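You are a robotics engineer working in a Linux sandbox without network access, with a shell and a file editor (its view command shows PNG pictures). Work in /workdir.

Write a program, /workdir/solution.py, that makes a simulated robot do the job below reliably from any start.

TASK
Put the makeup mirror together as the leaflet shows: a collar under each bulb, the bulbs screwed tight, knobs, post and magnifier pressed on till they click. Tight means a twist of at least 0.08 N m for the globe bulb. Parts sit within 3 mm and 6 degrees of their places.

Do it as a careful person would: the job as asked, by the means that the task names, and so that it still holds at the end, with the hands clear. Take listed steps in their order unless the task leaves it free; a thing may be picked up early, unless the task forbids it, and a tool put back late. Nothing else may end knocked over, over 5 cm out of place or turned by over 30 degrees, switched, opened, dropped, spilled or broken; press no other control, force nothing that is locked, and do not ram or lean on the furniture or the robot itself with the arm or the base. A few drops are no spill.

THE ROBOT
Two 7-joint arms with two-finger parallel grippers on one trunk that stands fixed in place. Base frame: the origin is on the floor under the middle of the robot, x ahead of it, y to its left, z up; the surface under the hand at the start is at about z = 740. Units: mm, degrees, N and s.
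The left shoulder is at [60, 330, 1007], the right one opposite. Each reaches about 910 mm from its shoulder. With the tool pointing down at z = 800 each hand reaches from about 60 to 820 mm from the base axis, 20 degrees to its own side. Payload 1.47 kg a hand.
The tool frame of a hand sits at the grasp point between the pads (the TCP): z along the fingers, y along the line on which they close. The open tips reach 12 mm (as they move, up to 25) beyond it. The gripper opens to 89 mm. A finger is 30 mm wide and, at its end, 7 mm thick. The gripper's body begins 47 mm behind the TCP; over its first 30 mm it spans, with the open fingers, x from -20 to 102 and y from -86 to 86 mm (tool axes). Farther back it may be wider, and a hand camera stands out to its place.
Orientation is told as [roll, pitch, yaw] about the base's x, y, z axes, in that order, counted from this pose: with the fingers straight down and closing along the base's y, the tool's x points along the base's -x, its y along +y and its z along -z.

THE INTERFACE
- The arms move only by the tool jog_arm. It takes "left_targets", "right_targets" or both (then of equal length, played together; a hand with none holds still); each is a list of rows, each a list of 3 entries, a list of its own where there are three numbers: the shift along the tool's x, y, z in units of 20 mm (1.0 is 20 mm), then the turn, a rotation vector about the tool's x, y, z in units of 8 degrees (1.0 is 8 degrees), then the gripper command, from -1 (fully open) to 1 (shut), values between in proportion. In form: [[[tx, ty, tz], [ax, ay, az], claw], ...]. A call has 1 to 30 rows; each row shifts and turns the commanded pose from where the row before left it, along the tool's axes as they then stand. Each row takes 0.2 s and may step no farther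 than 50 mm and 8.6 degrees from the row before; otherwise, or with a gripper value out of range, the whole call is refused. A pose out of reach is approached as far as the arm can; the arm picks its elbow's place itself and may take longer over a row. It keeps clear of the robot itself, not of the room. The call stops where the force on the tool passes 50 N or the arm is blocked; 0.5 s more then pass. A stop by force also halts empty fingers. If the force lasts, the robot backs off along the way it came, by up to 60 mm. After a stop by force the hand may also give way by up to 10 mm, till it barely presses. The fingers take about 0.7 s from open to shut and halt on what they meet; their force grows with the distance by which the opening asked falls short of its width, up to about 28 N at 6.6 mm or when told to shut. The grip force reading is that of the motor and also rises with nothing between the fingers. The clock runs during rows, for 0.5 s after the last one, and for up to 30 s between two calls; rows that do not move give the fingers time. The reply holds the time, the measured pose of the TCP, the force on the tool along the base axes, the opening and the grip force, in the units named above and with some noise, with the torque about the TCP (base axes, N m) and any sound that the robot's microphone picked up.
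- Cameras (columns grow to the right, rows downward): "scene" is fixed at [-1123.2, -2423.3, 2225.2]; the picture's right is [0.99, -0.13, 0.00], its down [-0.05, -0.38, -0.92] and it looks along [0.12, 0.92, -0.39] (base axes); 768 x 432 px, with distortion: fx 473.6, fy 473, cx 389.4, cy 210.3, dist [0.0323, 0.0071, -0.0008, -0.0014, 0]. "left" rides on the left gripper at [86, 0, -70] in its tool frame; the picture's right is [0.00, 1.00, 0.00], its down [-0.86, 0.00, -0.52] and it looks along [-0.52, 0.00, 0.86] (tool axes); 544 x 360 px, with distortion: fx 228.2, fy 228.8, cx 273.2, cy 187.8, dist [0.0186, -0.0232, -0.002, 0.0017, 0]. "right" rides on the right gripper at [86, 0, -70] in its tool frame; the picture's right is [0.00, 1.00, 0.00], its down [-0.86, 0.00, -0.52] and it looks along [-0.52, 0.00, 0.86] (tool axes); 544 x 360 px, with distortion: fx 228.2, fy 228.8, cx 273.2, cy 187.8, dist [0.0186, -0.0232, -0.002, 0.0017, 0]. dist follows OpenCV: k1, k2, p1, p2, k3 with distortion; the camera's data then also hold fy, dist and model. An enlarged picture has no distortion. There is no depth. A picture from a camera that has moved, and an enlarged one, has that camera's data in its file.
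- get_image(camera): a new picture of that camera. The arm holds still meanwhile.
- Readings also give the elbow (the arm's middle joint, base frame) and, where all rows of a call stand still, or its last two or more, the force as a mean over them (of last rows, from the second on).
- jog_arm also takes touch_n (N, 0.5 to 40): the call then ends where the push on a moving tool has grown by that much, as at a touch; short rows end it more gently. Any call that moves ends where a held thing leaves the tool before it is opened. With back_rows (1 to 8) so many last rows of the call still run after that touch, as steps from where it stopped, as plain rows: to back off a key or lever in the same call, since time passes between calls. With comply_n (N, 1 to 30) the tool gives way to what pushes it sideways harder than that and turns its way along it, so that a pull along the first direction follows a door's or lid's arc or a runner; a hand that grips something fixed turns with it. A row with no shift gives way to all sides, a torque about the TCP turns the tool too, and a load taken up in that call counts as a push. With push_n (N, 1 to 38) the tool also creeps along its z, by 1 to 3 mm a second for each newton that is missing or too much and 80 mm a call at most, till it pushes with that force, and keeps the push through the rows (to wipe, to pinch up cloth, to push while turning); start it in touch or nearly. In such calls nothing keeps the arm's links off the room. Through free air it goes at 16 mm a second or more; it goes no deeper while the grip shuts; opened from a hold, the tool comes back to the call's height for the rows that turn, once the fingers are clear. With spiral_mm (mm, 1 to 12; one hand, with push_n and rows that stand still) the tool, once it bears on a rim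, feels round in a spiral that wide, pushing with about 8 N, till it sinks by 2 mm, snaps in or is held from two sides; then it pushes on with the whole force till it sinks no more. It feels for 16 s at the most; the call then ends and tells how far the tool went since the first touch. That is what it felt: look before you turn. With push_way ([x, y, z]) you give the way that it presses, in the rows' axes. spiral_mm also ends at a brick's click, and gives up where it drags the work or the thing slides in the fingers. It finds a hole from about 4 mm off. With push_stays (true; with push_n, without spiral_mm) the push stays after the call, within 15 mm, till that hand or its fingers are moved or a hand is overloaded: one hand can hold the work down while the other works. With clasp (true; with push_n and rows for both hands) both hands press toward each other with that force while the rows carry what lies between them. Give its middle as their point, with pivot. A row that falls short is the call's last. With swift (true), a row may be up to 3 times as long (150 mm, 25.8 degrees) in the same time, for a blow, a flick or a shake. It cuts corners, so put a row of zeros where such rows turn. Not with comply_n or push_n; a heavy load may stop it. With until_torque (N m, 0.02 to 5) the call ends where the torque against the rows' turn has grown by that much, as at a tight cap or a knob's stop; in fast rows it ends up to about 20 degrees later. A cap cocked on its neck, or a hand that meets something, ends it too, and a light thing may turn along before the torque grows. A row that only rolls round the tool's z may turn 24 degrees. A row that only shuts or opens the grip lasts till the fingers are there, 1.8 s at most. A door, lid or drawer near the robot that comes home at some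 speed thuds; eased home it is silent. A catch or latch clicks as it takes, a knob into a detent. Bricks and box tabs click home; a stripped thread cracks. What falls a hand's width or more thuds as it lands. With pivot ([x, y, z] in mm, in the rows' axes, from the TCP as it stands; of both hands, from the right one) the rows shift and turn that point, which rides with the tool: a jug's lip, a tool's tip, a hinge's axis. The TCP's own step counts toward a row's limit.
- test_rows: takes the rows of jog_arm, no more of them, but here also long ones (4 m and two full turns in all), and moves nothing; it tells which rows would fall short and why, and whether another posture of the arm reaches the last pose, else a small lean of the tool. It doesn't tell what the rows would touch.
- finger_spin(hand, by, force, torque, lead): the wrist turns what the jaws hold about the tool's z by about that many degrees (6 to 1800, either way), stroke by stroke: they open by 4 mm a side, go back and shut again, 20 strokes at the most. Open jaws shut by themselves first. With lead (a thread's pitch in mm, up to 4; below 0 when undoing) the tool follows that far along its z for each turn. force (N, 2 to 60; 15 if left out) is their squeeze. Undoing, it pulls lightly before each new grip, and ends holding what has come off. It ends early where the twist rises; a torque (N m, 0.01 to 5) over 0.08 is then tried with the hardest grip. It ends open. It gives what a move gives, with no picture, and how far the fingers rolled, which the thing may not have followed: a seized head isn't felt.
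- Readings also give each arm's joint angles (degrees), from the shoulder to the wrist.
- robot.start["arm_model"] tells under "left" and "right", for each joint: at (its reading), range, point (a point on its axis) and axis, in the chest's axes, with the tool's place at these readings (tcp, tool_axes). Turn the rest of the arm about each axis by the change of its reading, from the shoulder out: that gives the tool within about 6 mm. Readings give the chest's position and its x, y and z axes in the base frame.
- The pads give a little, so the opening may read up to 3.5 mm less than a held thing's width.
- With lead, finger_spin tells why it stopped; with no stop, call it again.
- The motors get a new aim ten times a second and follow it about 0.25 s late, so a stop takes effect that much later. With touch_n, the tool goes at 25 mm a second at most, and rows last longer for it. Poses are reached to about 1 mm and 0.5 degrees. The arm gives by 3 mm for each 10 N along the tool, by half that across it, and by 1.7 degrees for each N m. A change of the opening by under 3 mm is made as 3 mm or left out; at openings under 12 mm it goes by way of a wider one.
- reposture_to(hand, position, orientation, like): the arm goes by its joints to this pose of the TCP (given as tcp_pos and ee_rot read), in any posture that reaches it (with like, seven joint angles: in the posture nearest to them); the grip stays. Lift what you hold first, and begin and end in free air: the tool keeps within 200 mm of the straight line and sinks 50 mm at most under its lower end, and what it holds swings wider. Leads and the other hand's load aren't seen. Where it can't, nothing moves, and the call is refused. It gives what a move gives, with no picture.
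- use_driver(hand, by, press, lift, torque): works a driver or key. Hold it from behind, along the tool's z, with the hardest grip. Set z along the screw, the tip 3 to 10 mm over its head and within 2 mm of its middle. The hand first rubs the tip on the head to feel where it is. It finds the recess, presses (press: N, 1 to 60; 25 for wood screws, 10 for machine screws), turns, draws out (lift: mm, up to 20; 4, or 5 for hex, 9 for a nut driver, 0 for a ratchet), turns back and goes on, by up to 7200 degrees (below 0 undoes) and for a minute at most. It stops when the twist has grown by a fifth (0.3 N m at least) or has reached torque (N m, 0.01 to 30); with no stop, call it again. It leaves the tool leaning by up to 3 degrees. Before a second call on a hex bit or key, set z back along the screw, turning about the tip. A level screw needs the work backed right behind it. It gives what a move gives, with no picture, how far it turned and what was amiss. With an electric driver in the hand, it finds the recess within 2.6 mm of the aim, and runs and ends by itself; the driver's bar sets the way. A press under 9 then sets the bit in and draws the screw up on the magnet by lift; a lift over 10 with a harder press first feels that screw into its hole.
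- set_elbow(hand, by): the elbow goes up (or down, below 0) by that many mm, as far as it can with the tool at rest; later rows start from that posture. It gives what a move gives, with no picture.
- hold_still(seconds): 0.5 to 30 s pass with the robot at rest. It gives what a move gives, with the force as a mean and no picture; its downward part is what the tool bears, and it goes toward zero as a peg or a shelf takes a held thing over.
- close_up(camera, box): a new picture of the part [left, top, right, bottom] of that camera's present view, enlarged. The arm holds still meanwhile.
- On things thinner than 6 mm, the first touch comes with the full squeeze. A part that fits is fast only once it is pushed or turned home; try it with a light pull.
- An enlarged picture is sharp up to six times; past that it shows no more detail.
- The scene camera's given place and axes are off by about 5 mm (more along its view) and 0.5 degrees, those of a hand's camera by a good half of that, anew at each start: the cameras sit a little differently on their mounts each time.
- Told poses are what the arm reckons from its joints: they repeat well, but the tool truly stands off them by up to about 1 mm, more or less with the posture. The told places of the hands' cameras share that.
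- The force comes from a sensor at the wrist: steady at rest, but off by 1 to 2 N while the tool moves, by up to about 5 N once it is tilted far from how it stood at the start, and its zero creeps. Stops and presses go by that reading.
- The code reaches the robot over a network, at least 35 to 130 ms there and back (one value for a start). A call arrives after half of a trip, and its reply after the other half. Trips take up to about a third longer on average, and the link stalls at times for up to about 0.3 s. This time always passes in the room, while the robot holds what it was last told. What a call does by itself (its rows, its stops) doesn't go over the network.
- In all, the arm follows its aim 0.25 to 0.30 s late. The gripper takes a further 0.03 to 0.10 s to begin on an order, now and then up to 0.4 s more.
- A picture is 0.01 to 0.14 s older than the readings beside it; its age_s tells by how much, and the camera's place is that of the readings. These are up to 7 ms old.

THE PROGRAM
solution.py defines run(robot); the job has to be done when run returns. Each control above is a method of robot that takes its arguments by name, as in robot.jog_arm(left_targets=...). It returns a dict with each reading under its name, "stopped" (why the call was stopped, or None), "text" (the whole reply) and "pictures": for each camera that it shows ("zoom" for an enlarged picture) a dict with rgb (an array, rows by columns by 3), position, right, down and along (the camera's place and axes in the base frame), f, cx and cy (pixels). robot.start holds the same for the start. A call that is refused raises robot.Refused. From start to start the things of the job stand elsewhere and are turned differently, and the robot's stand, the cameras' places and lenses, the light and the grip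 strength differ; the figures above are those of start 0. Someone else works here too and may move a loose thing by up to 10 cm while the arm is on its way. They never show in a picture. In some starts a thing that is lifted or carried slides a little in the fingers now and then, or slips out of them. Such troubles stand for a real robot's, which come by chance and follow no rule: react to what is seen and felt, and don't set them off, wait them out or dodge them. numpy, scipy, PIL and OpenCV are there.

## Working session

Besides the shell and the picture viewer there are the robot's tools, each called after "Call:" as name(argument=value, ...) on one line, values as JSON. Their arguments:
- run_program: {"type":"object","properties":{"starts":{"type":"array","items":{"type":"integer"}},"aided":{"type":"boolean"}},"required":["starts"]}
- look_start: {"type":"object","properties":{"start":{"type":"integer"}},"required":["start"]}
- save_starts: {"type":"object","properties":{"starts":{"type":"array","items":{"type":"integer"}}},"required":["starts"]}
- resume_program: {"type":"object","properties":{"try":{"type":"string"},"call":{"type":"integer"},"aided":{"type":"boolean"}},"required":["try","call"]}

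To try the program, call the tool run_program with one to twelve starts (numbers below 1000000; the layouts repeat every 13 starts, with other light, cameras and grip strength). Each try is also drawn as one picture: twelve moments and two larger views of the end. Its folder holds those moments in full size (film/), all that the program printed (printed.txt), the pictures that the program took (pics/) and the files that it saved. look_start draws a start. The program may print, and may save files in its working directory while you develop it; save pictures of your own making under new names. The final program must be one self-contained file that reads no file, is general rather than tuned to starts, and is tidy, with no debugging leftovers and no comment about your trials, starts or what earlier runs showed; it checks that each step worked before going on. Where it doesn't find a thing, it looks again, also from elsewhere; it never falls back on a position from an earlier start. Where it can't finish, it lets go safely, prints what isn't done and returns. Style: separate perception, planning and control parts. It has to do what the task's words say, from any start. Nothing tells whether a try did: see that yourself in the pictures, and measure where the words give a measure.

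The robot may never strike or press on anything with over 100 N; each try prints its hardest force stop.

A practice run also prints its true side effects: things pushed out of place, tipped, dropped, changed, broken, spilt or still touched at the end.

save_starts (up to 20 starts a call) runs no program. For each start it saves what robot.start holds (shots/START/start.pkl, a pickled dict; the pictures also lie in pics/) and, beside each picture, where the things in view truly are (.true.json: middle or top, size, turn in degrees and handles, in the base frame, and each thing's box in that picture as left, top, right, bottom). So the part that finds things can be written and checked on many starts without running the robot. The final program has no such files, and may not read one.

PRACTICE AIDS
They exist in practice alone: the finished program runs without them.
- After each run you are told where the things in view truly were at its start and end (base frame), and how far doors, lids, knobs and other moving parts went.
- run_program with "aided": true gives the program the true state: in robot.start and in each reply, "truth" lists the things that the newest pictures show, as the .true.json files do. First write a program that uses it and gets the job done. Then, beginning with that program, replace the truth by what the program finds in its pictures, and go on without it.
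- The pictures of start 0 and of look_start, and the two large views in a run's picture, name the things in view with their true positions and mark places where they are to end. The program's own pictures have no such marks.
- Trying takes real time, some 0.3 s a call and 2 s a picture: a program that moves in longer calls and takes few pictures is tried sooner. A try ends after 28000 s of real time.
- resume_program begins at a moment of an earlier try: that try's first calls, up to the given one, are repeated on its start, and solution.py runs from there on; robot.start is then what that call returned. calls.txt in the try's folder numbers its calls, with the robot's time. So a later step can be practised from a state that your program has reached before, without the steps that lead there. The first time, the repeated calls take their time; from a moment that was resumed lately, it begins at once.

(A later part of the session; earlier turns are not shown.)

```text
goto [ 682.57446852 -450.          955.6193045 ] [-12.  15.   0. 113.  15.  23. -24.] t=14.6 p=[683.0, -450.4, 956.1] r=[-0.2, 31.3, 179.7] F=[-0.1, -0.4, 0.0] T=[0.04, -0.01, 0.04] w=88.8 g=0.1 q=[-14.8, 14.7, 3.4, 112.7, 13.8, 22.5, -22.8] | 
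goto [ 462.57446852 -450.          955.6193045 ] [ -9. -26.  -9. 155.  16.  21. -32.] t=16.3 p=[462.3, -450.1, 955.9] r=[0.2, 31.3, 179.9] F=[0.0, -0.1, -0.1] T=[0.03, -0.01, 0.01] w=88.8 g=0.0 q=[-9.5, -25.9, -9.1, 155.6, 15.4, 20.9, -31.6] | 
goto [400, -400, 900] [ -7. -19.  -5. 148.  -2.  51.  20.] t=18.2 p=[399.6, -399.7, 899.6] r=[0.3, 0.0, 150.0] F=[0.4, 0.2, 0.0] T=[-0.02, 0.05, 0.01] w=88.8 g=0.0 q=[-6.7, -18.8, -4.7, 147.6, -2.3, 51.3, 20.2] | 
goto [300, -330, 1000] [ -0. -49.   0. 151.   0.  79.   0.] t=24.4 p=[300.3, -330.0, 999.7] r=[0.0, 0.1, -179.9] F=[0.1, 0.2, 0.3] T=[-0.02, 0.03, 0.0] w=88.8 g=0.0 q=[0.1, -49.1, -0.1, 150.6, 0.0, 78.4, 0.0] | 
goto [462.57446852 100.         955.6193045 ] [ 27. -14.   7. 144. -33.  28.  60.] t=26.1 p=[463.0, 100.0, 955.8] r=[-0.4, 30.9, -180.0] F=[-0.1, 0.0, -0.1] T=[0.0, 0.02, 0.02] w=88.8 g=0.0 q=[26.1, -14.2, 7.5, 143.2, -32.7, 28.8, 59.8] | 
goto [682.57446852 100.         955.6193045 ] [ 22.  21.  -0. 103. -23.  29.  40.] t=27.8 p=[682.5, 99.4, 956.2] r=[0.4, 31.0, -179.8] F=[-0.4, -0.1, 0.0] T=[-0.01, -0.03, 0.04] w=88.8 g=0.1 q=[22.2, 20.7, -0.1, 103.0, -22.8, 29.0, 39.6] | 
goto [668.11125866 249.83616627 986.21586111] [ 24.  12. -10. 111. -52.  39.  44.] t=30.0 p=[668.4, 248.7, 985.3] r=[-33.0, 30.2, 163.0] F=[0.0, 0.0, 0.0] T=[-0.01, 0.03, 0.03] w=88.8 g=0.1 q=[26.2, 11.9, -11.6, 111.3, -52.2, 39.0, 44.3] | 
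goto [462.57446895 249.41008872 988.05451202] [  7. -25.  17. 147. -42.  45.  44.] t=31.6 p=[462.9, 248.9, 988.3] r=[-32.2, 27.3, 163.7] F=[-0.2, 0.0, 0.2] T=[-0.02, 0.02, 0.01] w=88.8 g=0.0 q=[7.1, -25.5, 17.5, 147.2, -42.5, 44.2, 43.9] | 
goto [400, 170, 900] [ 29. -13.  -4. 142.  -1.  51.  56.] t=34.0 p=[400.6, 170.1, 900.1] r=[0.0, 0.0, -150.0] F=[0.0, 0.2, -0.1] T=[-0.04, 0.01, 0.0] w=88.8 g=0.0 q=[28.9, -12.8, -3.6, 142.2, -1.0, 50.6, 56.0] | 
goto [300, 240, 1000] [ 20. -45.   1. 149.   0.  77.  20.] t=40.3 p=[300.0, 239.9, 1000.5] r=[-0.1, 0.4, -179.9] F=[-0.1, -0.2, -0.3] T=[0.02, -0.01, 0.0] w=88.8 g=0.0 q=[18.9, -45.5, 1.4, 148.7, 0.8, 76.5, 19.8] |

start 16: the program ran to its end; ended at 40 s after 34 calls; force stops 0; side effects: none; picture: runs/007_start16/film.png
truly, at the start (base frame, mm): makeup mirror middle [613.0, -63.0, 769.0], turned -90.0 degrees; bulb collar middle [594.0, -237.0, 755.0], turned -174.0 degrees; bulb collar middle [599.0, -324.0, 755.0], turned 84.0 degrees; bulb collar middle [664.0, -271.0, 755.0], turned -90.0 degrees; bulb collar middle [746.0, -392.0, 755.0], turned 59.0 degrees; bulb collar middle [732.0, -271.0, 755.0], turned -90.0 degrees; bulb collar middle [670.0, -355.0, 755.0], turned -90.0 degrees; globe bulb middle [473.0, 303.0, 769.0], turned 33.0 degrees; globe bulb middle [615.0, 351.0, 760.0], turned 10.0 degrees; globe bulb middle [757.0, 280.0, 766.0], turned 41.0 degrees; globe bulb middle [338.0, 112.0, 757.0], turned -13.0 degrees; globe bulb middle [622.0, 257.0, 784.0], turned -90.0 degrees; globe bulb middle [690.0, 315.0, 769.0], turned 49.0 degrees; control knob middle [492.0, -447.0, 757.0], turned 166.0 degrees; control knob middle [715.0, -502.0, 748.0], turned -60.0 degrees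; magnifier post middle [524.0, -273.0, 770.0], turned -90.0 degrees
truly, at the end (base frame, mm): makeup mirror middle [613.0, -63.0, 769.0], turned -90.0 degrees; bulb collar middle [594.0, -237.0, 755.0], turned -174.0 degrees; bulb collar middle [599.0, -324.0, 755.0], turned 84.0 degrees; bulb collar middle [664.0, -271.0, 755.0], turned -90.0 degrees; bulb collar middle [746.0, -392.0, 755.0], turned 59.0 degrees; bulb collar middle [732.0, -271.0, 755.0], turned -90.0 degrees; bulb collar middle [670.0, -355.0, 755.0], turned -90.0 degrees; globe bulb middle [473.0, 303.0, 769.0], turned 33.0 degrees; globe bulb middle [615.0, 351.0, 760.0], turned 10.0 degrees; globe bulb middle [757.0, 280.0, 766.0], turned 41.0 degrees; globe bulb middle [338.0, 112.0, 757.0], turned -13.0 degrees; globe bulb middle [622.0, 257.0, 784.0], turned -90.0 degrees; globe bulb middle [690.0, 315.0, 769.0], turned 49.0 degrees; control knob middle [492.0, -447.0, 757.0], turned 166.0 degrees; magnifier middle [462.0, -291.0, 759.0], turned 127.0 degrees
 18.  -4. 108. -18.  25.  32.] t=11.2 p=[682.9, -150.2, 954.9] r=[0.1, 31.0, 179.8] F=[-0.6, -0.2, -0.1] T=[0.0, -0.09, 0.0] w=88.8 g=0.1 q=[21.0, 17.7, -3.9, 108.0, -18.5, 25.8, 32.5] | 
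goto [ 682.57446852 -450.          955.6193045 ] [-12.  15.   1. 113.  15.  23. -24.] t=14.0 p=[682.6, -449.3, 955.3] r=[-0.1, 30.8, -179.7] F=[-0.4, -0.2, 0.0] T=[0.01, -0.06, 0.0] w=88.8 g=0.2 q=[-15.2, 14.8, 3.8, 112.5, 13.4, 23.1, -22.9] | 
goto [ 462.57446852 -450.          955.6193045 ] [ -9. -26.  -9. 155.  16.  21. -32.] t=16.4 p=[462.6, -450.1, 955.3] r=[0.2, 31.2, -179.8] F=[-0.5, -0.4, 0.1] T=[0.03, -0.06, 0.02] w=88.8 g=0.1 q=[-9.4, -25.8, -9.2, 155.5, 15.6, 21.0, -32.1] | 
goto [400, -400, 900] [ -7. -19.  -5. 148.  -2.  51.  20.] t=18.3 p=[399.6, -399.9, 900.3] r=[0.1, 0.0, 150.0] F=[-0.2, 0.1, 0.0] T=[-0.01, -0.02, 0.0] w=88.8 g=0.0 q=[-7.1, -18.8, -4.4, 147.6, -2.0, 51.2, 20.0] | 
goto [300, -330, 1000] [  0. -49.   0. 151.   0.  79.   0.] t=24.2 p=[300.1, -330.0, 1000.0] r=[-0.1, 0.2, 179.9] F=[0.0, 0.2, -0.2] T=[-0.03, 0.01, 0.0] w=88.8 g=0.0 q=[0.0, -49.2, -0.1, 150.6, 0.1, 78.5, 0.1] | 
goto [462.57446852 100.         955.6193045 ] [ 27. -14.   7. 144. -33.  28.  60.] t=25.9 p=[462.7, 100.1, 955.9] r=[-0.1, 31.0, -180.0] F=[0.5, -0.2, 0.2] T=[0.01, 0.09, 0.03] w=88.8 g=0.0 q=[25.9, -14.4, 7.7, 143.4, -32.6, 28.3, 59.6] | 
goto [682.57446852 100.         955.6193045 ] [ 22.  21.  -0. 103. -23.  29.  40.] t=27.6 p=[682.5, 99.1, 955.2] r=[0.3, 31.0, 180.0] F=[-0.3, -0.4, -0.8] T=[0.04, -0.05, 0.04] w=88.8 g=0.1 q=[21.8, 20.7, 0.4, 103.0, -23.3, 29.1, 39.7] | 
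goto [668.11125866 249.83616627 986.21586111] [ 25.  12. -10. 111. -52.  39.  44.] t=29.8 p=[667.9, 249.2, 985.6] r=[-33.1, 30.1, 162.9] F=[0.1, -0.3, -0.6] T=[0.06, -0.03, 0.04] w=88.8 g=0.1 q=[25.7, 11.8, -11.1, 111.4, -52.4, 39.1, 44.2] | 
goto [462.57446895 249.41008872 988.05451202] [  7. -25.  17. 147. -42.  45.  44.] t=32.2 p=[462.4, 249.5, 988.1] r=[-32.3, 27.2, 164.1] F=[0.0, -0.6, -0.1] T=[0.07, 0.01, 0.07] w=88.8 g=0.0 q=[7.2, -25.4, 17.6, 147.1, -42.6, 44.8, 44.4] | 
goto [400, 170, 900] [ 29. -13.  -3. 142.  -1.  51.  56.] t=33.8 p=[399.9, 169.3, 900.1] r=[0.0, 0.3, -150.1] F=[0.2, 0.1, -0.2] T=[-0.01, 0.01, 0.01] w=88.8 g=0.0 q=[29.1, -12.9, -3.6, 142.3, -1.4, 50.5, 56.3] | 
goto [300, 240, 1000] [ 20. -45.   1. 149.   1.  77.  20.] t=39.9 p=[299.7, 240.1, 1000.3] r=[0.3, 0.3, -179.7] F=[-0.2, 0.4, 0.1] T=[-0.05, -0.02, 0.01] w=88.4 g=0.1 q=[18.9, -45.6, 1.1, 148.8, 1.1, 76.4, 19.7] |

start 17: the program ran to its end; ended at 40 s after 34 calls; force stops 0; side effects: none; picture: runs/007_start17/film.png
truly, at the start (base frame, mm): makeup mirror middle [668.0, -15.0, 769.0], turned -95.0 degrees; bulb collar middle [632.0, -220.0, 755.0], turned -95.0 degrees; bulb collar middle [599.0, -337.0, 755.0], turned 156.0 degrees; bulb collar middle [692.0, -194.0, 755.0], turned 155.0 degrees; bulb collar middle [671.0, -402.0, 755.0], turned -130.0 degrees; bulb collar middle [750.0, -248.0, 755.0], turned -150.0 degrees; bulb collar middle [751.0, -398.0, 755.0], turned -19.0 degrees; globe bulb middle [567.0, 253.0, 769.0], turned -90.0 degrees; globe bulb middle [606.0, 367.0, 769.0], turned -157.0 degrees; globe bulb middle [776.0, 221.0, 784.0], turned -31.0 degrees; globe bulb middle [500.0, 190.0, 760.0], turned -109.0 degrees;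 globe bulb middle [708.0, 303.0, 784.0], turned -95.0 degrees; globe bulb middle [766.0, 368.0, 769.0], turned 53.0 degrees; control knob middle [532.0, -458.0, 748.0], turned 169.0 degrees; control knob middle [723.0, -326.0, 757.0], turned 170.0 degrees; magnifier post middle [584.0, -246.0, 758.0], turned -50.0 degrees
truly, at the end (base frame, mm): makeup mirror middle [668.0, -15.0, 769.0], turned -95.0 degrees; bulb collar middle [632.0, -220.0, 755.0], turned -95.0 degrees; bulb collar middle [599.0, -337.0, 755.0], turned 156.0 degrees; bulb collar middle [692.0, -194.0, 755.0], turned 155.0 degrees; bulb collar middle [671.0, -402.0, 755.0], turned -130.0 degrees; bulb collar middle [750.0, -248.0, 755.0], turned -150.0 degrees; bulb collar middle [751.0, -398.0, 755.0], turned -19.0 degrees; globe bulb middle [567.0, 253.0, 769.0], turned -90.0 degrees; globe bulb middle [606.0, 367.0, 769.0], turned -157.0 degrees; globe bulb middle [776.0, 221.0, 784.0], turned -31.0 degrees; globe bulb middle [500.0, 190.0, 760.0], turned -109.0 degrees; globe bulb middle [708.0, 303.0, 784.0], turned -95.0 degrees; globe bulb middle [766.0, 368.0, 769.0], turned 53.0 degrees; control knob middle [532.0, -458.0, 748.0], turned 169.0 degrees; control knob middle [723.0, -326.0, 757.0], turned 170.0 degrees; magnifier middle [497.0, -305.0, 759.0], turned 140.0 degrees
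 21.  18.  -4. 108. -18.  26.  32.] t=11.3 p=[683.1, -150.1, 955.1] r=[-0.1, 31.0, 179.9] F=[-0.1, 1.4, 0.5] T=[-0.18, 0.03, -0.1] w=88.8 g=0.1 q=[20.7, 17.7, -3.6, 108.0, -18.2, 25.7, 32.0] | 
goto [ 682.57446852 -450.          955.6193045 ] [-12.  15.   1. 113.  15.  23. -24.] t=13.3 p=[682.8, -449.9, 955.9] r=[-0.4, 31.0, 179.7] F=[-0.1, 1.2, 0.5] T=[-0.15, 0.04, -0.08] w=88.8 g=0.1 q=[-15.2, 14.8, 3.8, 112.4, 13.7, 22.9, -22.8] | 
goto [ 462.57446852 -450.          955.6193045 ] [ -9. -26.  -9. 155.  16.  21. -32.] t=15.1 p=[462.9, -450.2, 955.6] r=[-0.1, 31.2, 179.9] F=[-0.3, 1.0, 0.6] T=[-0.12, 0.0, -0.05] w=88.8 g=0.1 q=[-10.6, -25.7, -7.9, 155.3, 17.1, 21.3, -32.9] | 
goto [400, -400, 900] [ -7. -19.  -5. 148.  -2.  51.  20.] t=17.1 p=[400.2, -400.0, 899.9] r=[0.1, 0.1, 150.2] F=[0.0, 0.0, 0.2] T=[0.0, -0.01, 0.02] w=88.8 g=0.1 q=[-6.6, -18.8, -4.9, 147.6, -2.2, 51.0, 20.0] | 
goto [300, -330, 1000] [  0. -49.   0. 151.   0.  79.   0.] t=23.4 p=[300.2, -329.3, 999.9] r=[0.2, 0.1, -180.0] F=[0.0, 0.1, 0.6] T=[-0.01, 0.0, 0.01] w=88.8 g=0.0 q=[0.1, -49.2, 0.2, 150.6, -0.1, 78.5, 0.2] | 
goto [462.57446852 100.         955.6193045 ] [ 27. -14.   7. 144. -33.  28.  60.] t=25.2 p=[462.4, 99.9, 955.5] r=[-0.2, 30.9, -180.0] F=[-0.4, 0.5, 1.1] T=[-0.07, 0.03, -0.04] w=88.8 g=0.1 q=[26.0, -14.4, 7.6, 143.4, -32.6, 28.5, 59.7] | 
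goto [682.57446852 100.         955.6193045 ] [ 22.  21.  -0. 103. -23.  29.  40.] t=26.9 p=[683.2, 99.9, 955.5] r=[0.2, 31.1, -179.8] F=[0.1, -0.1, 0.9] T=[0.02, 0.07, 0.01] w=88.8 g=0.0 q=[22.0, 20.9, 0.1, 102.8, -23.4, 29.2, 40.0] | 
goto [668.11125866 249.83616627 986.21586111] [ 24.  12. -10. 111. -52.  39.  44.] t=28.4 p=[667.6, 250.2, 986.7] r=[-33.1, 30.0, 162.9] F=[-1.2, 0.1, 1.6] T=[-0.12, 0.0, -0.08] w=88.8 g=0.1 q=[25.7, 11.6, -11.2, 111.5, -52.2, 39.1, 43.9] | 
goto [462.57446895 249.41008872 988.05451202] [  7. -25.  17. 147. -42.  45.  44.] t=30.9 p=[463.2, 249.5, 987.8] r=[-31.9, 27.3, 164.1] F=[-0.9, 0.0, 1.0] T=[-0.07, -0.02, -0.04] w=88.8 g=0.1 q=[7.0, -25.4, 17.5, 147.2, -42.3, 44.2, 44.0] | 
goto [400, 170, 900] [ 29. -13.  -3. 142.  -1.  51.  56.] t=33.5 p=[399.8, 169.9, 900.4] r=[0.0, 0.0, -149.9] F=[0.0, -0.1, 0.0] T=[0.01, 0.01, 0.01] w=88.8 g=0.0 q=[29.2, -13.0, -3.9, 142.2, -1.1, 50.7, 56.2] | 
goto [300, 240, 1000] [ 20. -45.   1. 149.   1.  77.  20.] t=39.9 p=[300.0, 240.1, 1000.2] r=[0.1, -0.1, -179.8] F=[0.2, 0.4, -0.3] T=[-0.07, 0.04, 0.0] w=88.8 g=0.2 q=[19.0, -45.2, 1.2, 148.5, 0.9, 76.7, 19.7] |

start 18: the program ran to its end; ended at 39 s after 34 calls; force stops 0; side effects: none; picture: runs/007_start18/film.png
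truly, at the start (base frame, mm): makeup mirror middle [584.0, -46.0, 768.0], turned -9.0 degrees; bulb collar middle [605.0, -255.0, 755.0], turned -94.0 degrees; bulb collar middle [532.0, -402.0, 755.0], turned -85.0 degrees; bulb collar middle [654.0, -233.0, 755.0], turned -25.0 degrees; bulb collar middle [702.0, -304.0, 755.0], turned -145.0 degrees; bulb collar middle [740.0, -264.0, 755.0], turned -94.0 degrees; bulb collar middle [760.0, -333.0, 755.0], turned 169.0 degrees; globe bulb middle [586.0, 200.0, 784.0], turned -94.0 degrees; globe bulb middle [535.0, 336.0, 769.0], turned 10.0 degrees; globe bulb middle [803.0, 255.0, 766.0], turned -36.0 degrees; globe bulb middle [510.0, 212.0, 769.0], turned 68.0 degrees; globe bulb middle [625.0, 338.0, 769.0], turned -42.0 degrees; globe bulb middle [753.0, 388.0, 757.0], turned 101.0 degrees; control knob middle [457.0, -390.0, 757.0], turned -143.0 degrees; control knob middle [720.0, -402.0, 757.0], turned 67.0 degrees; magnifier post middle [533.0, -252.0, 770.0], turned -94.0 degrees
truly, at the end (base frame, mm): makeup mirror middle [584.0, -46.0, 768.0], turned -9.0 degrees; bulb collar middle [605.0, -255.0, 755.0], turned -94.0 degrees; bulb collar middle [532.0, -402.0, 755.0], turned -85.0 degrees; bulb collar middle [654.0, -233.0, 755.0], turned -25.0 degrees; bulb collar middle [702.0, -304.0, 755.0], turned -145.0 degrees; bulb collar middle [760.0, -333.0, 755.0], turned 169.0 degrees; globe bulb middle [586.0, 200.0, 784.0], turned -94.0 degrees; globe bulb middle [535.0, 336.0, 769.0], turned 10.0 degrees; globe bulb middle [803.0, 255.0, 766.0], turned -36.0 degrees; globe bulb middle [510.0, 212.0, 769.0], turned 68.0 degrees; globe bulb middle [625.0, 338.0, 769.0], turned -42.0 degrees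; globe bulb middle [753.0, 388.0, 757.0], turned 101.0 degrees; control knob middle [457.0, -390.0, 757.0], turned -143.0 degrees; magnifier middle [445.0, -329.0, 756.0], turned 83.0 degrees
18.  -4. 108. -18.  25.  32.] t=10.8 p=[682.7, -149.9, 955.3] r=[-0.2, 30.8, 179.9] F=[-0.3, 0.2, -0.1] T=[0.0, -0.04, -0.05] w=89.0 g=0.1 q=[20.9, 17.7, -3.9, 108.0, -17.7, 25.8, 31.6] | 
goto [ 682.57446852 -450.          955.6193045 ] [-12.  15.   0. 113.  15.  23. -24.] t=13.5 p=[682.0, -449.7, 954.0] r=[0.0, 30.9, -179.8] F=[0.2, 0.0, 0.7] T=[0.01, 0.09, -0.05] w=89.0 g=0.0 q=[-14.8, 14.8, 3.4, 112.7, 13.5, 22.8, -23.1] | 
goto [ 462.57446852 -450.          955.6193045 ] [ -9. -26.  -9. 155.  16.  21. -32.] t=15.9 p=[463.4, -450.0, 955.9] r=[0.4, 31.2, -179.9] F=[-0.4, 0.5, 0.4] T=[-0.05, 0.0, -0.08] w=89.0 g=0.0 q=[-10.7, -25.6, -7.6, 155.4, 16.6, 21.0, -32.6] | 
goto [400, -400, 900] [ -7. -19.  -5. 148.  -2.  51.  20.] t=17.8 p=[400.2, -400.1, 899.4] r=[0.1, -0.1, 150.0] F=[-0.6, 0.3, 0.0] T=[-0.04, -0.09, 0.0] w=89.0 g=0.0 q=[-7.2, -18.6, -4.4, 147.5, -1.9, 51.2, 19.8] | 
goto [300, -330, 1000] [ -0. -49.   0. 151.   0.  79.   0.] t=23.5 p=[299.7, -329.7, 1000.2] r=[-0.1, 0.3, 179.9] F=[-0.4, 0.4, 0.4] T=[-0.07, -0.06, 0.0] w=89.0 g=0.1 q=[0.1, -49.4, -0.1, 150.7, 0.0, 78.5, 0.1] | 
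goto [462.57446852 100.         955.6193045 ] [ 27. -14.   7. 144. -33.  28.  60.] t=25.2 p=[462.3, 99.7, 955.0] r=[-0.4, 31.1, 179.7] F=[0.0, -0.8, 0.6] T=[0.1, 0.04, 0.06] w=89.0 g=0.0 q=[25.3, -14.3, 8.3, 143.4, -32.9, 28.3, 59.8] | 
goto [682.57446852 100.         955.6193045 ] [ 22.  21.  -0. 103. -23.  29.  40.] t=26.8 p=[682.7, 100.1, 955.7] r=[0.2, 31.2, -179.9] F=[-0.7, -1.2, 0.5] T=[0.14, -0.06, 0.1] w=89.0 g=0.0 q=[22.2, 20.7, -0.2, 103.1, -23.4, 28.9, 40.0] | 
goto [668.11125866 249.83616627 986.21586111] [ 25.  12. -10. 111. -52.  39.  44.] t=29.1 p=[667.9, 249.4, 986.0] r=[-33.0, 30.0, 162.9] F=[-0.2, -1.4, 0.0] T=[0.15, -0.03, 0.11] w=89.0 g=0.2 q=[26.0, 11.7, -11.4, 111.4, -52.1, 39.1, 43.9] | 
goto [462.57446895 249.41008872 988.05451202] [  7. -25.  17. 147. -42.  45.  44.] t=31.4 p=[463.4, 249.1, 988.1] r=[-32.2, 27.2, 164.2] F=[-0.3, -2.0, -0.4] T=[0.24, -0.07, 0.13] w=89.0 g=0.2 q=[7.1, -25.1, 17.7, 146.8, -42.6, 44.8, 44.3] | 
goto [400, 170, 900] [ 29. -13.  -4. 142.  -1.  51.  56.] t=33.0 p=[400.3, 169.5, 899.8] r=[-0.2, 0.1, -149.9] F=[0.2, -0.2, -0.4] T=[0.02, 0.03, 0.0] w=89.0 g=0.0 q=[29.3, -12.7, -3.9, 142.1, -1.3, 50.6, 56.5] | 
goto [300, 240, 1000] [ 20. -45.   1. 149.   0.  77.  20.] t=38.9 p=[300.4, 239.3, 1000.3] r=[0.0, 0.0, -179.8] F=[0.0, -0.2, -0.2] T=[0.03, -0.01, 0.0] w=89.0 g=0.0 q=[18.8, -45.1, 1.4, 148.5, 1.1, 76.5, 19.7] |

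start 19: the program ran to its end; ended at 37 s after 34 calls; force stops 0; side effects: none; picture: runs/007_start19/film.png
truly, at the start (base frame, mm): makeup mirror middle [688.0, -35.0, 769.0], turned -92.0 degrees; bulb collar middle [657.0, -237.0, 755.0], turned 86.0 degrees; bulb collar middle [622.0, -416.0, 755.0], turned -161.0 degrees; bulb collar middle [731.0, -244.0, 755.0], turned -92.0 degrees; bulb collar middle [734.0, -485.0, 746.0], turned 58.0 degrees; bulb collar middle [772.0, -247.0, 755.0], turned 71.0 degrees; bulb collar middle [737.0, -376.0, 755.0], turned -25.0 degrees; globe bulb middle [540.0, 299.0, 769.0], turned 86.0 degrees; globe bulb middle [827.0, 331.0, 769.0], turned -72.0 degrees; globe bulb middle [864.0, 291.0, 769.0], turned 7.0 degrees; globe bulb middle [451.0, 222.0, 760.0], turned -10.0 degrees; globe bulb middle [746.0, 395.0, 757.0], turned 134.0 degrees; globe bulb middle [590.0, 367.0, 761.0], turned 14.0 degrees; control knob middle [596.0, -360.0, 757.0], turned -85.0 degrees; control knob middle [795.0, -462.0, 748.0], turned 9.0 degrees; magnifier post middle [591.0, -241.0, 770.0], turned -92.0 degrees
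truly, at the end (base frame, mm): makeup mirror middle [688.0, -35.0, 769.0], turned -92.0 degrees; bulb collar middle [657.0, -237.0, 755.0], turned 86.0 degrees; bulb collar middle [622.0, -416.0, 755.0], turned -161.0 degrees; bulb collar middle [731.0, -244.0, 755.0], turned -92.0 degrees; bulb collar middle [734.0, -485.0, 746.0], turned 58.0 degrees; bulb collar middle [772.0, -247.0, 755.0], turned 71.0 degrees; bulb collar middle [737.0, -376.0, 755.0], turned -25.0 degrees; globe bulb middle [540.0, 299.0, 769.0], turned 86.0 degrees; globe bulb middle [827.0, 331.0, 769.0], turned -72.0 degrees; globe bulb middle [864.0, 291.0, 769.0], turned 7.0 degrees; globe bulb middle [451.0, 222.0, 760.0], turned -10.0 degrees; globe bulb middle [746.0, 395.0, 757.0], turned 134.0 degrees; globe bulb middle [590.0, 367.0, 761.0], turned 14.0 degrees; control knob middle [596.0, -360.0, 757.0], turned -85.0 degrees; control knob middle [795.0, -462.0, 748.0], turned 9.0 degrees; magnifier middle [498.0, -314.0, 750.0], turned -160.0 degrees
 18.  -4. 108. -18.  26.  32.] t=11.2 p=[682.5, -150.0, 956.0] r=[-0.1, 31.2, 179.9] F=[0.0, -0.1, 0.5] T=[0.0, 0.02, 0.01] w=89.0 g=0.1 q=[21.2, 17.5, -4.2, 108.2, -18.2, 25.5, 32.1] | 
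goto [ 682.57446852 -450.          955.6193045 ] [-12.  15.   0. 113.  15.  23. -24.] t=13.1 p=[682.6, -450.3, 955.5] r=[-0.1, 31.0, 179.9] F=[-0.1, 0.6, 0.2] T=[-0.06, 0.02, -0.04] w=89.0 g=0.0 q=[-14.7, 14.8, 3.3, 112.5, 13.6, 22.9, -22.8] | 
goto [ 462.57446852 -450.          955.6193045 ] [-10. -26.  -9. 155.  16.  21. -32.] t=14.8 p=[462.2, -450.2, 955.4] r=[0.4, 31.3, 180.0] F=[0.3, -0.2, 0.1] T=[0.03, 0.05, 0.01] w=89.0 g=0.1 q=[-9.5, -25.9, -9.1, 155.7, 15.2, 20.7, -31.4] | 
goto [400, -400, 900] [ -7. -19.  -5. 148.  -2.  51.  20.] t=16.7 p=[400.0, -400.0, 899.9] r=[-0.2, -0.1, 149.9] F=[0.0, 0.0, -0.2] T=[0.0, -0.01, -0.01] w=89.0 g=0.0 q=[-7.1, -18.7, -4.6, 147.5, -1.6, 51.2, 19.6] | 
goto [300, -330, 1000] [ -0. -49.   0. 150.   0.  79.   0.] t=22.6 p=[299.5, -330.1, 1000.0] r=[0.2, 0.1, 179.7] F=[-0.2, 0.2, -0.1] T=[-0.04, -0.03, 0.0] w=89.0 g=0.1 q=[-0.1, -49.2, 0.2, 150.6, 0.0, 78.6, 0.3] | 
goto [462.57446852 100.         955.6193045 ] [ 27. -14.   7. 144. -33.  28.  60.] t=24.6 p=[462.9, 99.8, 955.7] r=[-0.2, 31.1, 179.8] F=[-0.1, 0.1, 0.1] T=[-0.03, -0.01, -0.01] w=89.0 g=0.1 q=[27.3, -14.3, 6.2, 143.4, -33.4, 28.5, 60.0] | 
goto [682.57446852 100.         955.6193045 ] [ 22.  21.  -0. 103. -24.  29.  40.] t=26.2 p=[683.2, 100.1, 955.5] r=[0.3, 31.0, -179.9] F=[0.2, 0.6, -0.6] T=[-0.07, -0.01, -0.03] w=89.0 g=0.0 q=[20.6, 20.8, 1.6, 102.9, -24.0, 29.2, 40.2] | 
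goto [668.11125866 249.83616627 986.21586111] [ 24.  12. -10. 111. -53.  39.  44.] t=27.6 p=[668.2, 249.8, 986.8] r=[-32.8, 30.0, 163.0] F=[0.3, 0.3, 0.2] T=[-0.05, 0.04, -0.02] w=89.0 g=0.1 q=[24.3, 11.6, -9.7, 111.2, -52.2, 39.3, 43.8] | 
goto [462.57446895 249.41008872 988.05451202] [  8. -25.  17. 147. -43.  45.  44.] t=29.2 p=[462.4, 249.5, 987.9] r=[-32.2, 27.2, 164.1] F=[0.2, -0.1, -0.6] T=[0.05, 0.01, 0.04] w=89.0 g=0.0 q=[7.1, -25.4, 17.6, 147.2, -42.4, 44.6, 44.1] | 
goto [400, 170, 900] [ 29. -13.  -4. 142.  -1.  51.  56.] t=31.0 p=[400.1, 170.1, 899.8] r=[-0.2, 0.1, -150.1] F=[-0.1, 0.3, 0.0] T=[-0.04, 0.0, -0.02] w=89.0 g=0.1 q=[29.0, -12.8, -3.6, 142.2, -1.3, 50.7, 56.2] | 
goto [300, 240, 1000] [ 20. -45.   1. 149.   0.  77.  20.] t=37.1 p=[300.2, 239.6, 1000.4] r=[0.0, 0.0, 179.9] F=[-0.1, -0.8, -0.4] T=[0.11, -0.02, 0.0] w=88.3 g=0.0 q=[19.1, -45.1, 1.2, 148.5, 0.8, 76.7, 19.6] |

start 20: the program ran to its end; ended at 39 s after 34 calls; force stops 0; side effects: none; picture: runs/007_start20/film.png
truly, at the start (base frame, mm): makeup mirror middle [566.0, 106.0, 768.0], turned -6.0 degrees; bulb collar middle [623.0, -185.0, 755.0], turned -93.0 degrees; bulb collar middle [637.0, -226.0, 755.0], turned -79.0 degrees; bulb collar middle [691.0, -189.0, 755.0], turned -93.0 degrees; bulb collar middle [710.0, -258.0, 755.0], turned -95.0 degrees; bulb collar middle [735.0, -191.0, 755.0], turned -43.0 degrees; bulb collar middle [772.0, -335.0, 755.0], turned 81.0 degrees; globe bulb middle [602.0, 270.0, 784.0], turned -93.0 degrees; globe bulb middle [619.0, 402.0, 769.0], turned -5.0 degrees; globe bulb middle [843.0, 353.0, 766.0], turned 22.0 degrees; globe bulb middle [493.0, 423.0, 757.0], turned 12.0 degrees; globe bulb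 middle [737.0, 420.0, 760.0], turned 135.0 degrees; globe bulb middle [694.0, 401.0, 769.0], turned -140.0 degrees; control knob middle [482.0, -322.0, 757.0], turned -78.0 degrees; control knob middle [687.0, -443.0, 748.0], turned 146.0 degrees; magnifier post middle [551.0, -182.0, 770.0], turned -93.0 degrees
truly, at the end (base frame, mm): makeup mirror middle [566.0, 106.0, 768.0], turned -6.0 degrees; bulb collar middle [623.0, -185.0, 755.0], turned -93.0 degrees; bulb collar middle [637.0, -226.0, 755.0], turned -79.0 degrees; bulb collar middle [691.0, -189.0, 755.0], turned -93.0 degrees; bulb collar middle [710.0, -258.0, 755.0], turned -95.0 degrees; bulb collar middle [735.0, -191.0, 755.0], turned -43.0 degrees; bulb collar middle [772.0, -335.0, 755.0], turned 81.0 degrees; globe bulb middle [602.0, 270.0, 784.0], turned -93.0 degrees; globe bulb middle [619.0, 402.0, 769.0], turned -5.0 degrees; globe bulb middle [843.0, 353.0, 766.0], turned 22.0 degrees; globe bulb middle [493.0, 423.0, 757.0], turned 12.0 degrees; globe bulb middle [737.0, 420.0, 760.0], turned 135.0 degrees; globe bulb middle [694.0, 401.0, 769.0], turned -140.0 degrees; control knob middle [482.0, -322.0, 757.0], turned -78.0 degrees; control knob middle [687.0, -443.0, 748.0], turned 146.0 degrees; magnifier middle [529.0, -219.0, 761.0], turned -3.0 degrees
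  18.  -4. 108. -18.  25.  32.] t=11.3 p=[682.5, -150.5, 955.8] r=[-0.2, 31.2, 179.8] F=[-0.1, -0.3, -0.1] T=[0.03, -0.01, 0.01] w=88.8 g=0.0 q=[20.6, 17.4, -3.6, 108.4, -18.4, 25.4, 32.3] | 
goto [ 682.57446852 -450.          955.6193045 ] [-12.  15.   1. 113.  15.  23. -24.] t=13.2 p=[682.3, -450.3, 955.2] r=[-0.2, 31.3, 180.0] F=[0.0, -0.6, 0.0] T=[0.06, 0.0, 0.04] w=88.8 g=0.0 q=[-15.5, 14.7, 4.1, 112.8, 13.8, 22.3, -23.2] | 
goto [ 462.57446852 -450.          955.6193045 ] [ -9. -26.  -9. 155.  16.  21. -32.] t=15.1 p=[462.6, -450.6, 955.9] r=[-0.1, 31.1, 179.9] F=[0.1, -0.3, -0.1] T=[0.04, 0.01, 0.02] w=88.8 g=0.0 q=[-10.4, -25.7, -8.2, 155.3, 16.8, 21.4, -32.9] | 
goto [400, -400, 900] [ -7. -19.  -5. 148.  -2.  51.  20.] t=16.9 p=[400.0, -399.8, 899.8] r=[0.2, -0.2, 150.0] F=[-0.1, -0.2, -0.1] T=[0.04, -0.01, 0.0] w=88.8 g=0.0 q=[-7.5, -18.5, -4.0, 147.3, -1.8, 51.4, 19.8] | 
goto [300, -330, 1000] [  0. -49.  -0. 151.  -0.  79.   0.] t=22.8 p=[299.7, -330.4, 1000.2] r=[0.3, 0.1, 179.9] F=[0.1, 0.0, -0.1] T=[0.0, 0.01, 0.0] w=88.8 g=0.0 q=[0.2, -49.3, 0.0, 150.6, -0.3, 78.6, 0.3] | 
goto [462.57446852 100.         955.6193045 ] [ 27. -14.   7. 144. -33.  28.  60.] t=24.5 p=[462.0, 99.8, 955.5] r=[-0.1, 31.1, -179.9] F=[0.1, -0.1, 0.0] T=[-0.01, 0.02, -0.01] w=88.8 g=0.0 q=[26.0, -14.4, 7.7, 143.5, -32.9, 28.4, 60.1] | 
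goto [682.57446852 100.         955.6193045 ] [ 22.  21.  -0. 103. -23.  29.  40.] t=26.9 p=[682.0, 100.2, 955.6] r=[-0.1, 31.1, -179.9] F=[0.3, 0.3, 0.1] T=[-0.06, 0.05, -0.03] w=88.8 g=0.1 q=[22.6, 20.7, -0.5, 103.1, -23.5, 29.2, 40.2] | 
goto [668.11125866 249.83616627 986.21586111] [ 25.  12. -10. 111. -52.  39.  44.] t=28.3 p=[667.3, 250.7, 986.8] r=[-33.0, 29.9, 162.7] F=[0.0, 0.7, -0.2] T=[-0.08, -0.02, -0.05] w=88.8 g=0.0 q=[26.0, 11.5, -11.6, 111.6, -51.9, 39.0, 43.5] | 
goto [462.57446895 249.41008872 988.05451202] [  7. -25.  17. 147. -42.  45.  44.] t=30.0 p=[461.4, 248.7, 988.3] r=[-31.9, 27.1, 164.0] F=[0.6, 0.2, -0.2] T=[-0.03, 0.06, 0.02] w=88.8 g=0.1 q=[7.4, -25.7, 17.3, 147.2, -42.0, 44.6, 43.6] | 
goto [400, 170, 900] [ 29. -13.  -3. 142.  -1.  51.  56.] t=32.4 p=[399.9, 169.8, 900.1] r=[0.1, -0.1, -150.0] F=[0.2, 0.4, 0.2] T=[-0.07, 0.04, 0.01] w=88.8 g=0.0 q=[28.9, -12.9, -3.7, 142.3, -0.8, 50.6, 55.8] | 
goto [300, 240, 1000] [ 20. -45.   1. 149.   1.  77.  20.] t=38.5 p=[299.9, 240.7, 999.7] r=[0.2, 0.2, -179.8] F=[0.6, 0.3, 0.3] T=[-0.04, 0.08, 0.0] w=88.8 g=0.0 q=[18.7, -45.5, 1.3, 148.8, 1.0, 76.4, 19.6] |

start 21: the program ran to its end; ended at 39 s after 34 calls; force stops 0; side effects: none; picture: runs/007_start21/film.png
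truly, at the start (base frame, mm): makeup mirror middle [646.0, -90.0, 769.0], turned -93.0 degrees; bulb collar middle [608.0, -267.0, 755.0], turned 123.0 degrees; bulb collar middle [585.0, -382.0, 755.0], turned 77.0 degrees; bulb collar middle [685.0, -301.0, 755.0], turned -93.0 degrees; bulb collar middle [674.0, -522.0, 746.0], turned 56.0 degrees; bulb collar middle [753.0, -305.0, 755.0], turned -93.0 degrees; bulb collar middle [681.0, -344.0, 755.0], turned -176.0 degrees; globe bulb middle [467.0, 28.0, 760.0], turned -71.0 degrees; globe bulb middle [669.0, 154.0, 784.0], turned -93.0 degrees; globe bulb middle [791.0, 164.0, 771.0], turned -21.0 degrees; globe bulb middle [542.0, 290.0, 769.0], turned 131.0 degrees; globe bulb middle [795.0, 252.0, 769.0], turned -153.0 degrees; globe bulb middle [704.0, 292.0, 769.0], turned 161.0 degrees; control knob middle [618.0, -523.0, 748.0], turned 63.0 degrees; control knob middle [718.0, -405.0, 757.0], turned -115.0 degrees; magnifier post middle [545.0, -295.0, 770.0], turned -93.0 degrees
truly, at the end (base frame, mm): makeup mirror middle [646.0, -90.0, 769.0], turned -93.0 degrees; bulb collar middle [608.0, -267.0, 755.0], turned 123.0 degrees; bulb collar middle [585.0, -382.0, 755.0], turned 77.0 degrees; bulb collar middle [685.0, -301.0, 755.0], turned -93.0 degrees; bulb collar middle [674.0, -522.0, 746.0], turned 56.0 degrees; bulb collar middle [753.0, -305.0, 755.0], turned -93.0 degrees; bulb collar middle [681.0, -344.0, 755.0], turned -176.0 degrees; globe bulb middle [467.0, 28.0, 760.0], turned -71.0 degrees; globe bulb middle [669.0, 154.0, 784.0], turned -93.0 degrees; globe bulb middle [791.0, 164.0, 771.0], turned -21.0 degrees; globe bulb middle [542.0, 290.0, 769.0], turned 131.0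 degrees; globe bulb middle [795.0, 252.0, 769.0], turned -153.0 degrees; globe bulb middle [704.0, 292.0, 769.0], turned 161.0 degrees; control knob middle [618.0, -523.0, 748.0], turned 63.0 degrees; control knob middle [718.0, -405.0, 757.0], turned -115.0 degrees; magnifier middle [460.0, -404.0, 757.0], turned 49.0 degrees
21.  18.  -4. 108. -18.  25.  32.] t=11.2 p=[682.9, -150.0, 955.6] r=[0.1, 31.2, -179.8] F=[-0.1, 0.2, 0.1] T=[-0.02, -0.01, -0.01] w=88.8 g=0.0 q=[20.8, 17.6, -3.7, 108.2, -18.7, 25.5, 32.3] | 
goto [ 682.57446852 -450.          955.6193045 ] [-12.  15.   1. 113.  15.  23. -24.] t=13.9 p=[682.4, -449.9, 956.0] r=[0.2, 31.1, -179.9] F=[0.2, 0.3, 0.1] T=[-0.04, 0.02, -0.03] w=88.8 g=0.0 q=[-15.2, 14.7, 3.8, 112.7, 13.0, 22.6, -22.5] | 
goto [ 462.57446852 -450.          955.6193045 ] [ -9. -26.  -9. 155.  16.  21. -32.] t=16.4 p=[463.3, -449.7, 955.9] r=[0.1, 31.2, 180.0] F=[0.0, 0.1, 0.1] T=[-0.02, -0.01, 0.0] w=88.8 g=0.0 q=[-9.5, -25.7, -9.0, 155.4, 15.8, 21.0, -31.9] | 
goto [400, -400, 900] [ -7. -19.  -5. 148.  -2.  51.  20.] t=18.3 p=[400.4, -399.5, 899.5] r=[0.0, -0.2, 150.2] F=[0.2, 0.1, 0.2] T=[-0.01, 0.04, 0.01] w=88.8 g=0.1 q=[-7.0, -18.5, -4.5, 147.4, -1.7, 51.2, 19.6] | 
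goto [300, -330, 1000] [  0. -49.   0. 151.   0.  79.   0.] t=24.3 p=[300.0, -329.6, 999.5] r=[0.1, 0.3, -180.0] F=[-0.1, 0.2, 0.2] T=[-0.03, -0.01, 0.0] w=88.8 g=0.1 q=[-0.1, -49.4, 0.2, 150.7, 0.0, 78.3, 0.0] | 
goto [462.57446852 100.         955.6193045 ] [ 26. -14.   7. 144. -33.  28.  60.] t=26.0 p=[462.7, 99.8, 955.5] r=[0.0, 30.9, -179.8] F=[-0.2, -0.2, -0.3] T=[0.02, -0.04, 0.01] w=88.8 g=0.1 q=[25.5, -14.3, 8.0, 143.4, -32.3, 28.3, 59.6] | 
goto [682.57446852 100.         955.6193045 ] [ 22.  21.  -0. 103. -23.  29.  40.] t=27.7 p=[683.3, 100.0, 955.3] r=[0.2, 31.0, -179.8] F=[-0.2, 0.4, -0.3] T=[-0.05, -0.05, -0.03] w=88.8 g=0.0 q=[22.0, 20.8, 0.1, 102.9, -23.3, 29.1, 39.9] | 
goto [668.11125866 249.83616627 986.21586111] [ 25.  12. -10. 111. -52.  39.  44.] t=29.1 p=[668.1, 249.6, 986.5] r=[-33.1, 30.0, 162.7] F=[0.6, 0.5, 0.1] T=[-0.06, 0.08, 0.0] w=88.8 g=0.0 q=[25.8, 11.7, -11.2, 111.4, -52.2, 39.2, 43.9] | 
goto [462.57446895 249.41008872 988.05451202] [  7. -25.  17. 147. -42.  45.  44.] t=30.7 p=[462.4, 249.7, 988.2] r=[-32.4, 27.3, 163.8] F=[0.3, 0.3, 0.2] T=[-0.04, 0.06, 0.0] w=88.8 g=0.1 q=[6.9, -25.5, 17.7, 147.3, -42.6, 44.4, 44.1] | 
goto [400, 170, 900] [ 29. -13.  -3. 142.  -1.  51.  56.] t=32.3 p=[399.5, 169.6, 900.3] r=[0.2, 0.2, -150.1] F=[0.3, 0.1, -0.1] T=[-0.01, 0.04, 0.0] w=88.8 g=0.0 q=[29.2, -13.2, -3.8, 142.5, -1.2, 50.3, 56.2] | 
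goto [300, 240, 1000] [ 20. -45.   1. 149.   1.  77.  20.] t=38.8 p=[300.1, 240.1, 1000.0] r=[0.3, 0.2, 180.0] F=[0.2, -0.4, -0.7] T=[0.05, 0.04, -0.01] w=88.8 g=0.0 q=[19.0, -45.4, 1.1, 148.8, 0.9, 76.3, 19.5] |

start 22: the program ran to its end; ended at 42 s after 34 calls; force stops 0; side effects: none; picture: runs/007_start22/film.png
truly, at the start (base frame, mm): makeup mirror middle [648.0, -112.0, 769.0], turned -96.0 degrees; bulb collar middle [609.0, -317.0, 755.0], turned -96.0 degrees; bulb collar middle [630.0, -387.0, 755.0], turned 70.0 degrees; bulb collar middle [678.0, -328.0, 755.0], turned -10.0 degrees; bulb collar middle [662.0, -557.0, 746.0], turned 100.0 degrees; bulb collar middle [744.0, -332.0, 755.0], turned -96.0 degrees; bulb collar middle [744.0, -431.0, 755.0], turned 102.0 degrees; globe bulb middle [412.0, 90.0, 760.0], turned 14.0 degrees; globe bulb middle [828.0, 199.0, 769.0], turned 31.0 degrees; globe bulb middle [803.0, 62.0, 769.0], turned -64.0 degrees; globe bulb middle [471.0, 6.0, 760.0], turned 19.0 degrees; globe bulb middle [766.0, 251.0, 769.0], turned -42.0 degrees; globe bulb middle [715.0, 287.0, 760.0], turned 7.0 degrees; control knob middle [578.0, -470.0, 757.0], turned 101.0 degrees; control knob middle [691.0, -410.0, 757.0], turned 80.0 degrees; magnifier post middle [533.0, -271.0, 758.0], turned -3.0 degrees
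truly, at the end (base frame, mm): makeup mirror middle [648.0, -112.0, 769.0], turned -96.0 degrees; bulb collar middle [609.0, -317.0, 755.0], turned -96.0 degrees; bulb collar middle [630.0, -387.0, 755.0], turned 70.0 degrees; bulb collar middle [678.0, -328.0, 755.0], turned -10.0 degrees; bulb collar middle [662.0, -557.0, 746.0], turned 100.0 degrees; bulb collar middle [744.0, -332.0, 755.0], turned -96.0 degrees; bulb collar middle [744.0, -431.0, 755.0], turned 102.0 degrees; globe bulb middle [412.0, 90.0, 760.0], turned 14.0 degrees; globe bulb middle [828.0, 199.0, 769.0], turned 31.0 degrees; globe bulb middle [803.0, 62.0, 769.0], turned -64.0 degrees; globe bulb middle [471.0, 6.0, 760.0], turned 19.0 degrees; globe bulb middle [766.0, 251.0, 769.0], turned -42.0 degrees; globe bulb middle [715.0, 287.0, 760.0], turned 7.0 degrees; control knob middle [578.0, -470.0, 757.0], turned 101.0 degrees; control knob middle [691.0, -410.0, 757.0], turned 80.0 degrees; magnifier middle [470.0, -385.0, 759.0], turned 150.0 degrees
 21.  18.  -4. 108. -18.  25.  32.] t=11.7 p=[682.7, -149.5, 955.9] r=[-0.2, 31.0, 179.8] F=[-0.4, 0.2, 0.4] T=[0.0, -0.03, -0.01] w=88.8 g=0.0 q=[20.1, 17.6, -2.9, 108.0, -18.5, 25.8, 32.4] | 
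goto [ 682.57446852 -450.          955.6193045 ] [-12.  15.   1. 113.  15.  23. -24.] t=13.8 p=[682.0, -451.4, 955.5] r=[-0.2, 31.0, 179.9] F=[-0.3, -1.7, 1.0] T=[0.17, 0.04, 0.11] w=88.8 g=0.0 q=[-12.5, 14.7, 0.8, 112.5, 15.5, 23.1, -24.5] | 
goto [ 462.57446852 -450.          955.6193045 ] [ -9. -26.  -9. 155.  16.  21. -32.] t=15.8 p=[461.8, -450.2, 955.9] r=[0.2, 31.2, -179.9] F=[-0.1, -0.4, 0.8] T=[0.07, 0.05, 0.04] w=88.8 g=0.2 q=[-10.1, -26.0, -8.6, 155.5, 15.9, 21.2, -32.2] | 
goto [400, -400, 900] [ -7. -19.  -5. 148.  -2.  51.  20.] t=17.9 p=[399.7, -400.1, 900.0] r=[-0.1, 0.0, 150.0] F=[0.0, 0.0, 0.2] T=[0.01, 0.0, 0.01] w=88.8 g=0.1 q=[-6.8, -18.9, -4.8, 147.6, -1.9, 51.1, 19.9] | 
goto [300, -330, 1000] [  0. -49.  -0. 151.  -0.  79.   0.] t=24.6 p=[300.1, -329.9, 1000.1] r=[0.0, 0.2, -179.9] F=[0.2, 0.2, -0.2] T=[-0.03, 0.02, 0.01] w=88.8 g=0.2 q=[0.2, -49.3, -0.1, 150.7, -0.1, 78.4, 0.0] | 
goto [462.57446852 100.         955.6193045 ] [ 27. -14.   7. 144. -33.  28.  60.] t=26.4 p=[462.5, 99.9, 955.3] r=[-0.5, 31.0, 179.8] F=[-0.1, -0.3, 1.1] T=[0.04, 0.08, 0.02] w=88.8 g=0.0 q=[25.7, -14.3, 8.0, 143.3, -32.9, 28.6, 59.9] | 
goto [682.57446852 100.         955.6193045 ] [ 22.  21.  -0. 103. -23.  29.  40.] t=28.3 p=[682.8, 99.7, 955.4] r=[-0.1, 31.0, -180.0] F=[0.0, 0.4, 0.3] T=[-0.05, 0.03, -0.02] w=88.8 g=0.0 q=[22.4, 20.8, -0.2, 102.8, -23.4, 29.4, 40.0] | 
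goto [668.11125866 249.83616627 986.21586111] [ 25.  12. -10. 111. -52.  39.  44.] t=30.7 p=[667.8, 249.0, 985.9] r=[-32.9, 30.0, 162.9] F=[-0.3, -0.8, 1.1] T=[0.04, 0.06, 0.05] w=88.8 g=0.0 q=[25.9, 11.7, -11.3, 111.4, -51.9, 39.1, 43.7] | 
goto [462.57446895 249.41008872 988.05451202] [  7. -25.  17. 147. -42.  45.  44.] t=33.3 p=[462.4, 249.3, 987.7] r=[-32.1, 26.8, 163.9] F=[0.0, -0.4, 0.9] T=[0.0, 0.07, 0.03] w=88.8 g=0.1 q=[7.0, -25.3, 17.7, 147.0, -42.1, 44.8, 43.6] | 
goto [400, 170, 900] [ 29. -13.  -3. 142.  -1.  51.  56.] t=35.1 p=[400.1, 170.0, 899.6] r=[-0.2, -0.1, -149.9] F=[0.0, 0.3, 0.4] T=[-0.05, 0.0, 0.0] w=88.8 g=0.0 q=[29.2, -12.7, -3.9, 142.1, -1.2, 50.8, 56.3] | 
goto [300, 240, 1000] [ 20. -45.   1. 149.   1.  77.  20.] t=41.9 p=[299.7, 240.3, 1000.5] r=[0.1, 0.3, -179.9] F=[-0.1, -0.2, 0.3] T=[0.02, -0.01, 0.0] w=88.8 g=0.1 q=[18.8, -45.5, 1.4, 148.7, 1.0, 76.5, 19.6] |

start 23: the program ran to its end; ended at 38 s after 34 calls; force stops 0; side effects: none; picture: runs/007_start23/film.png
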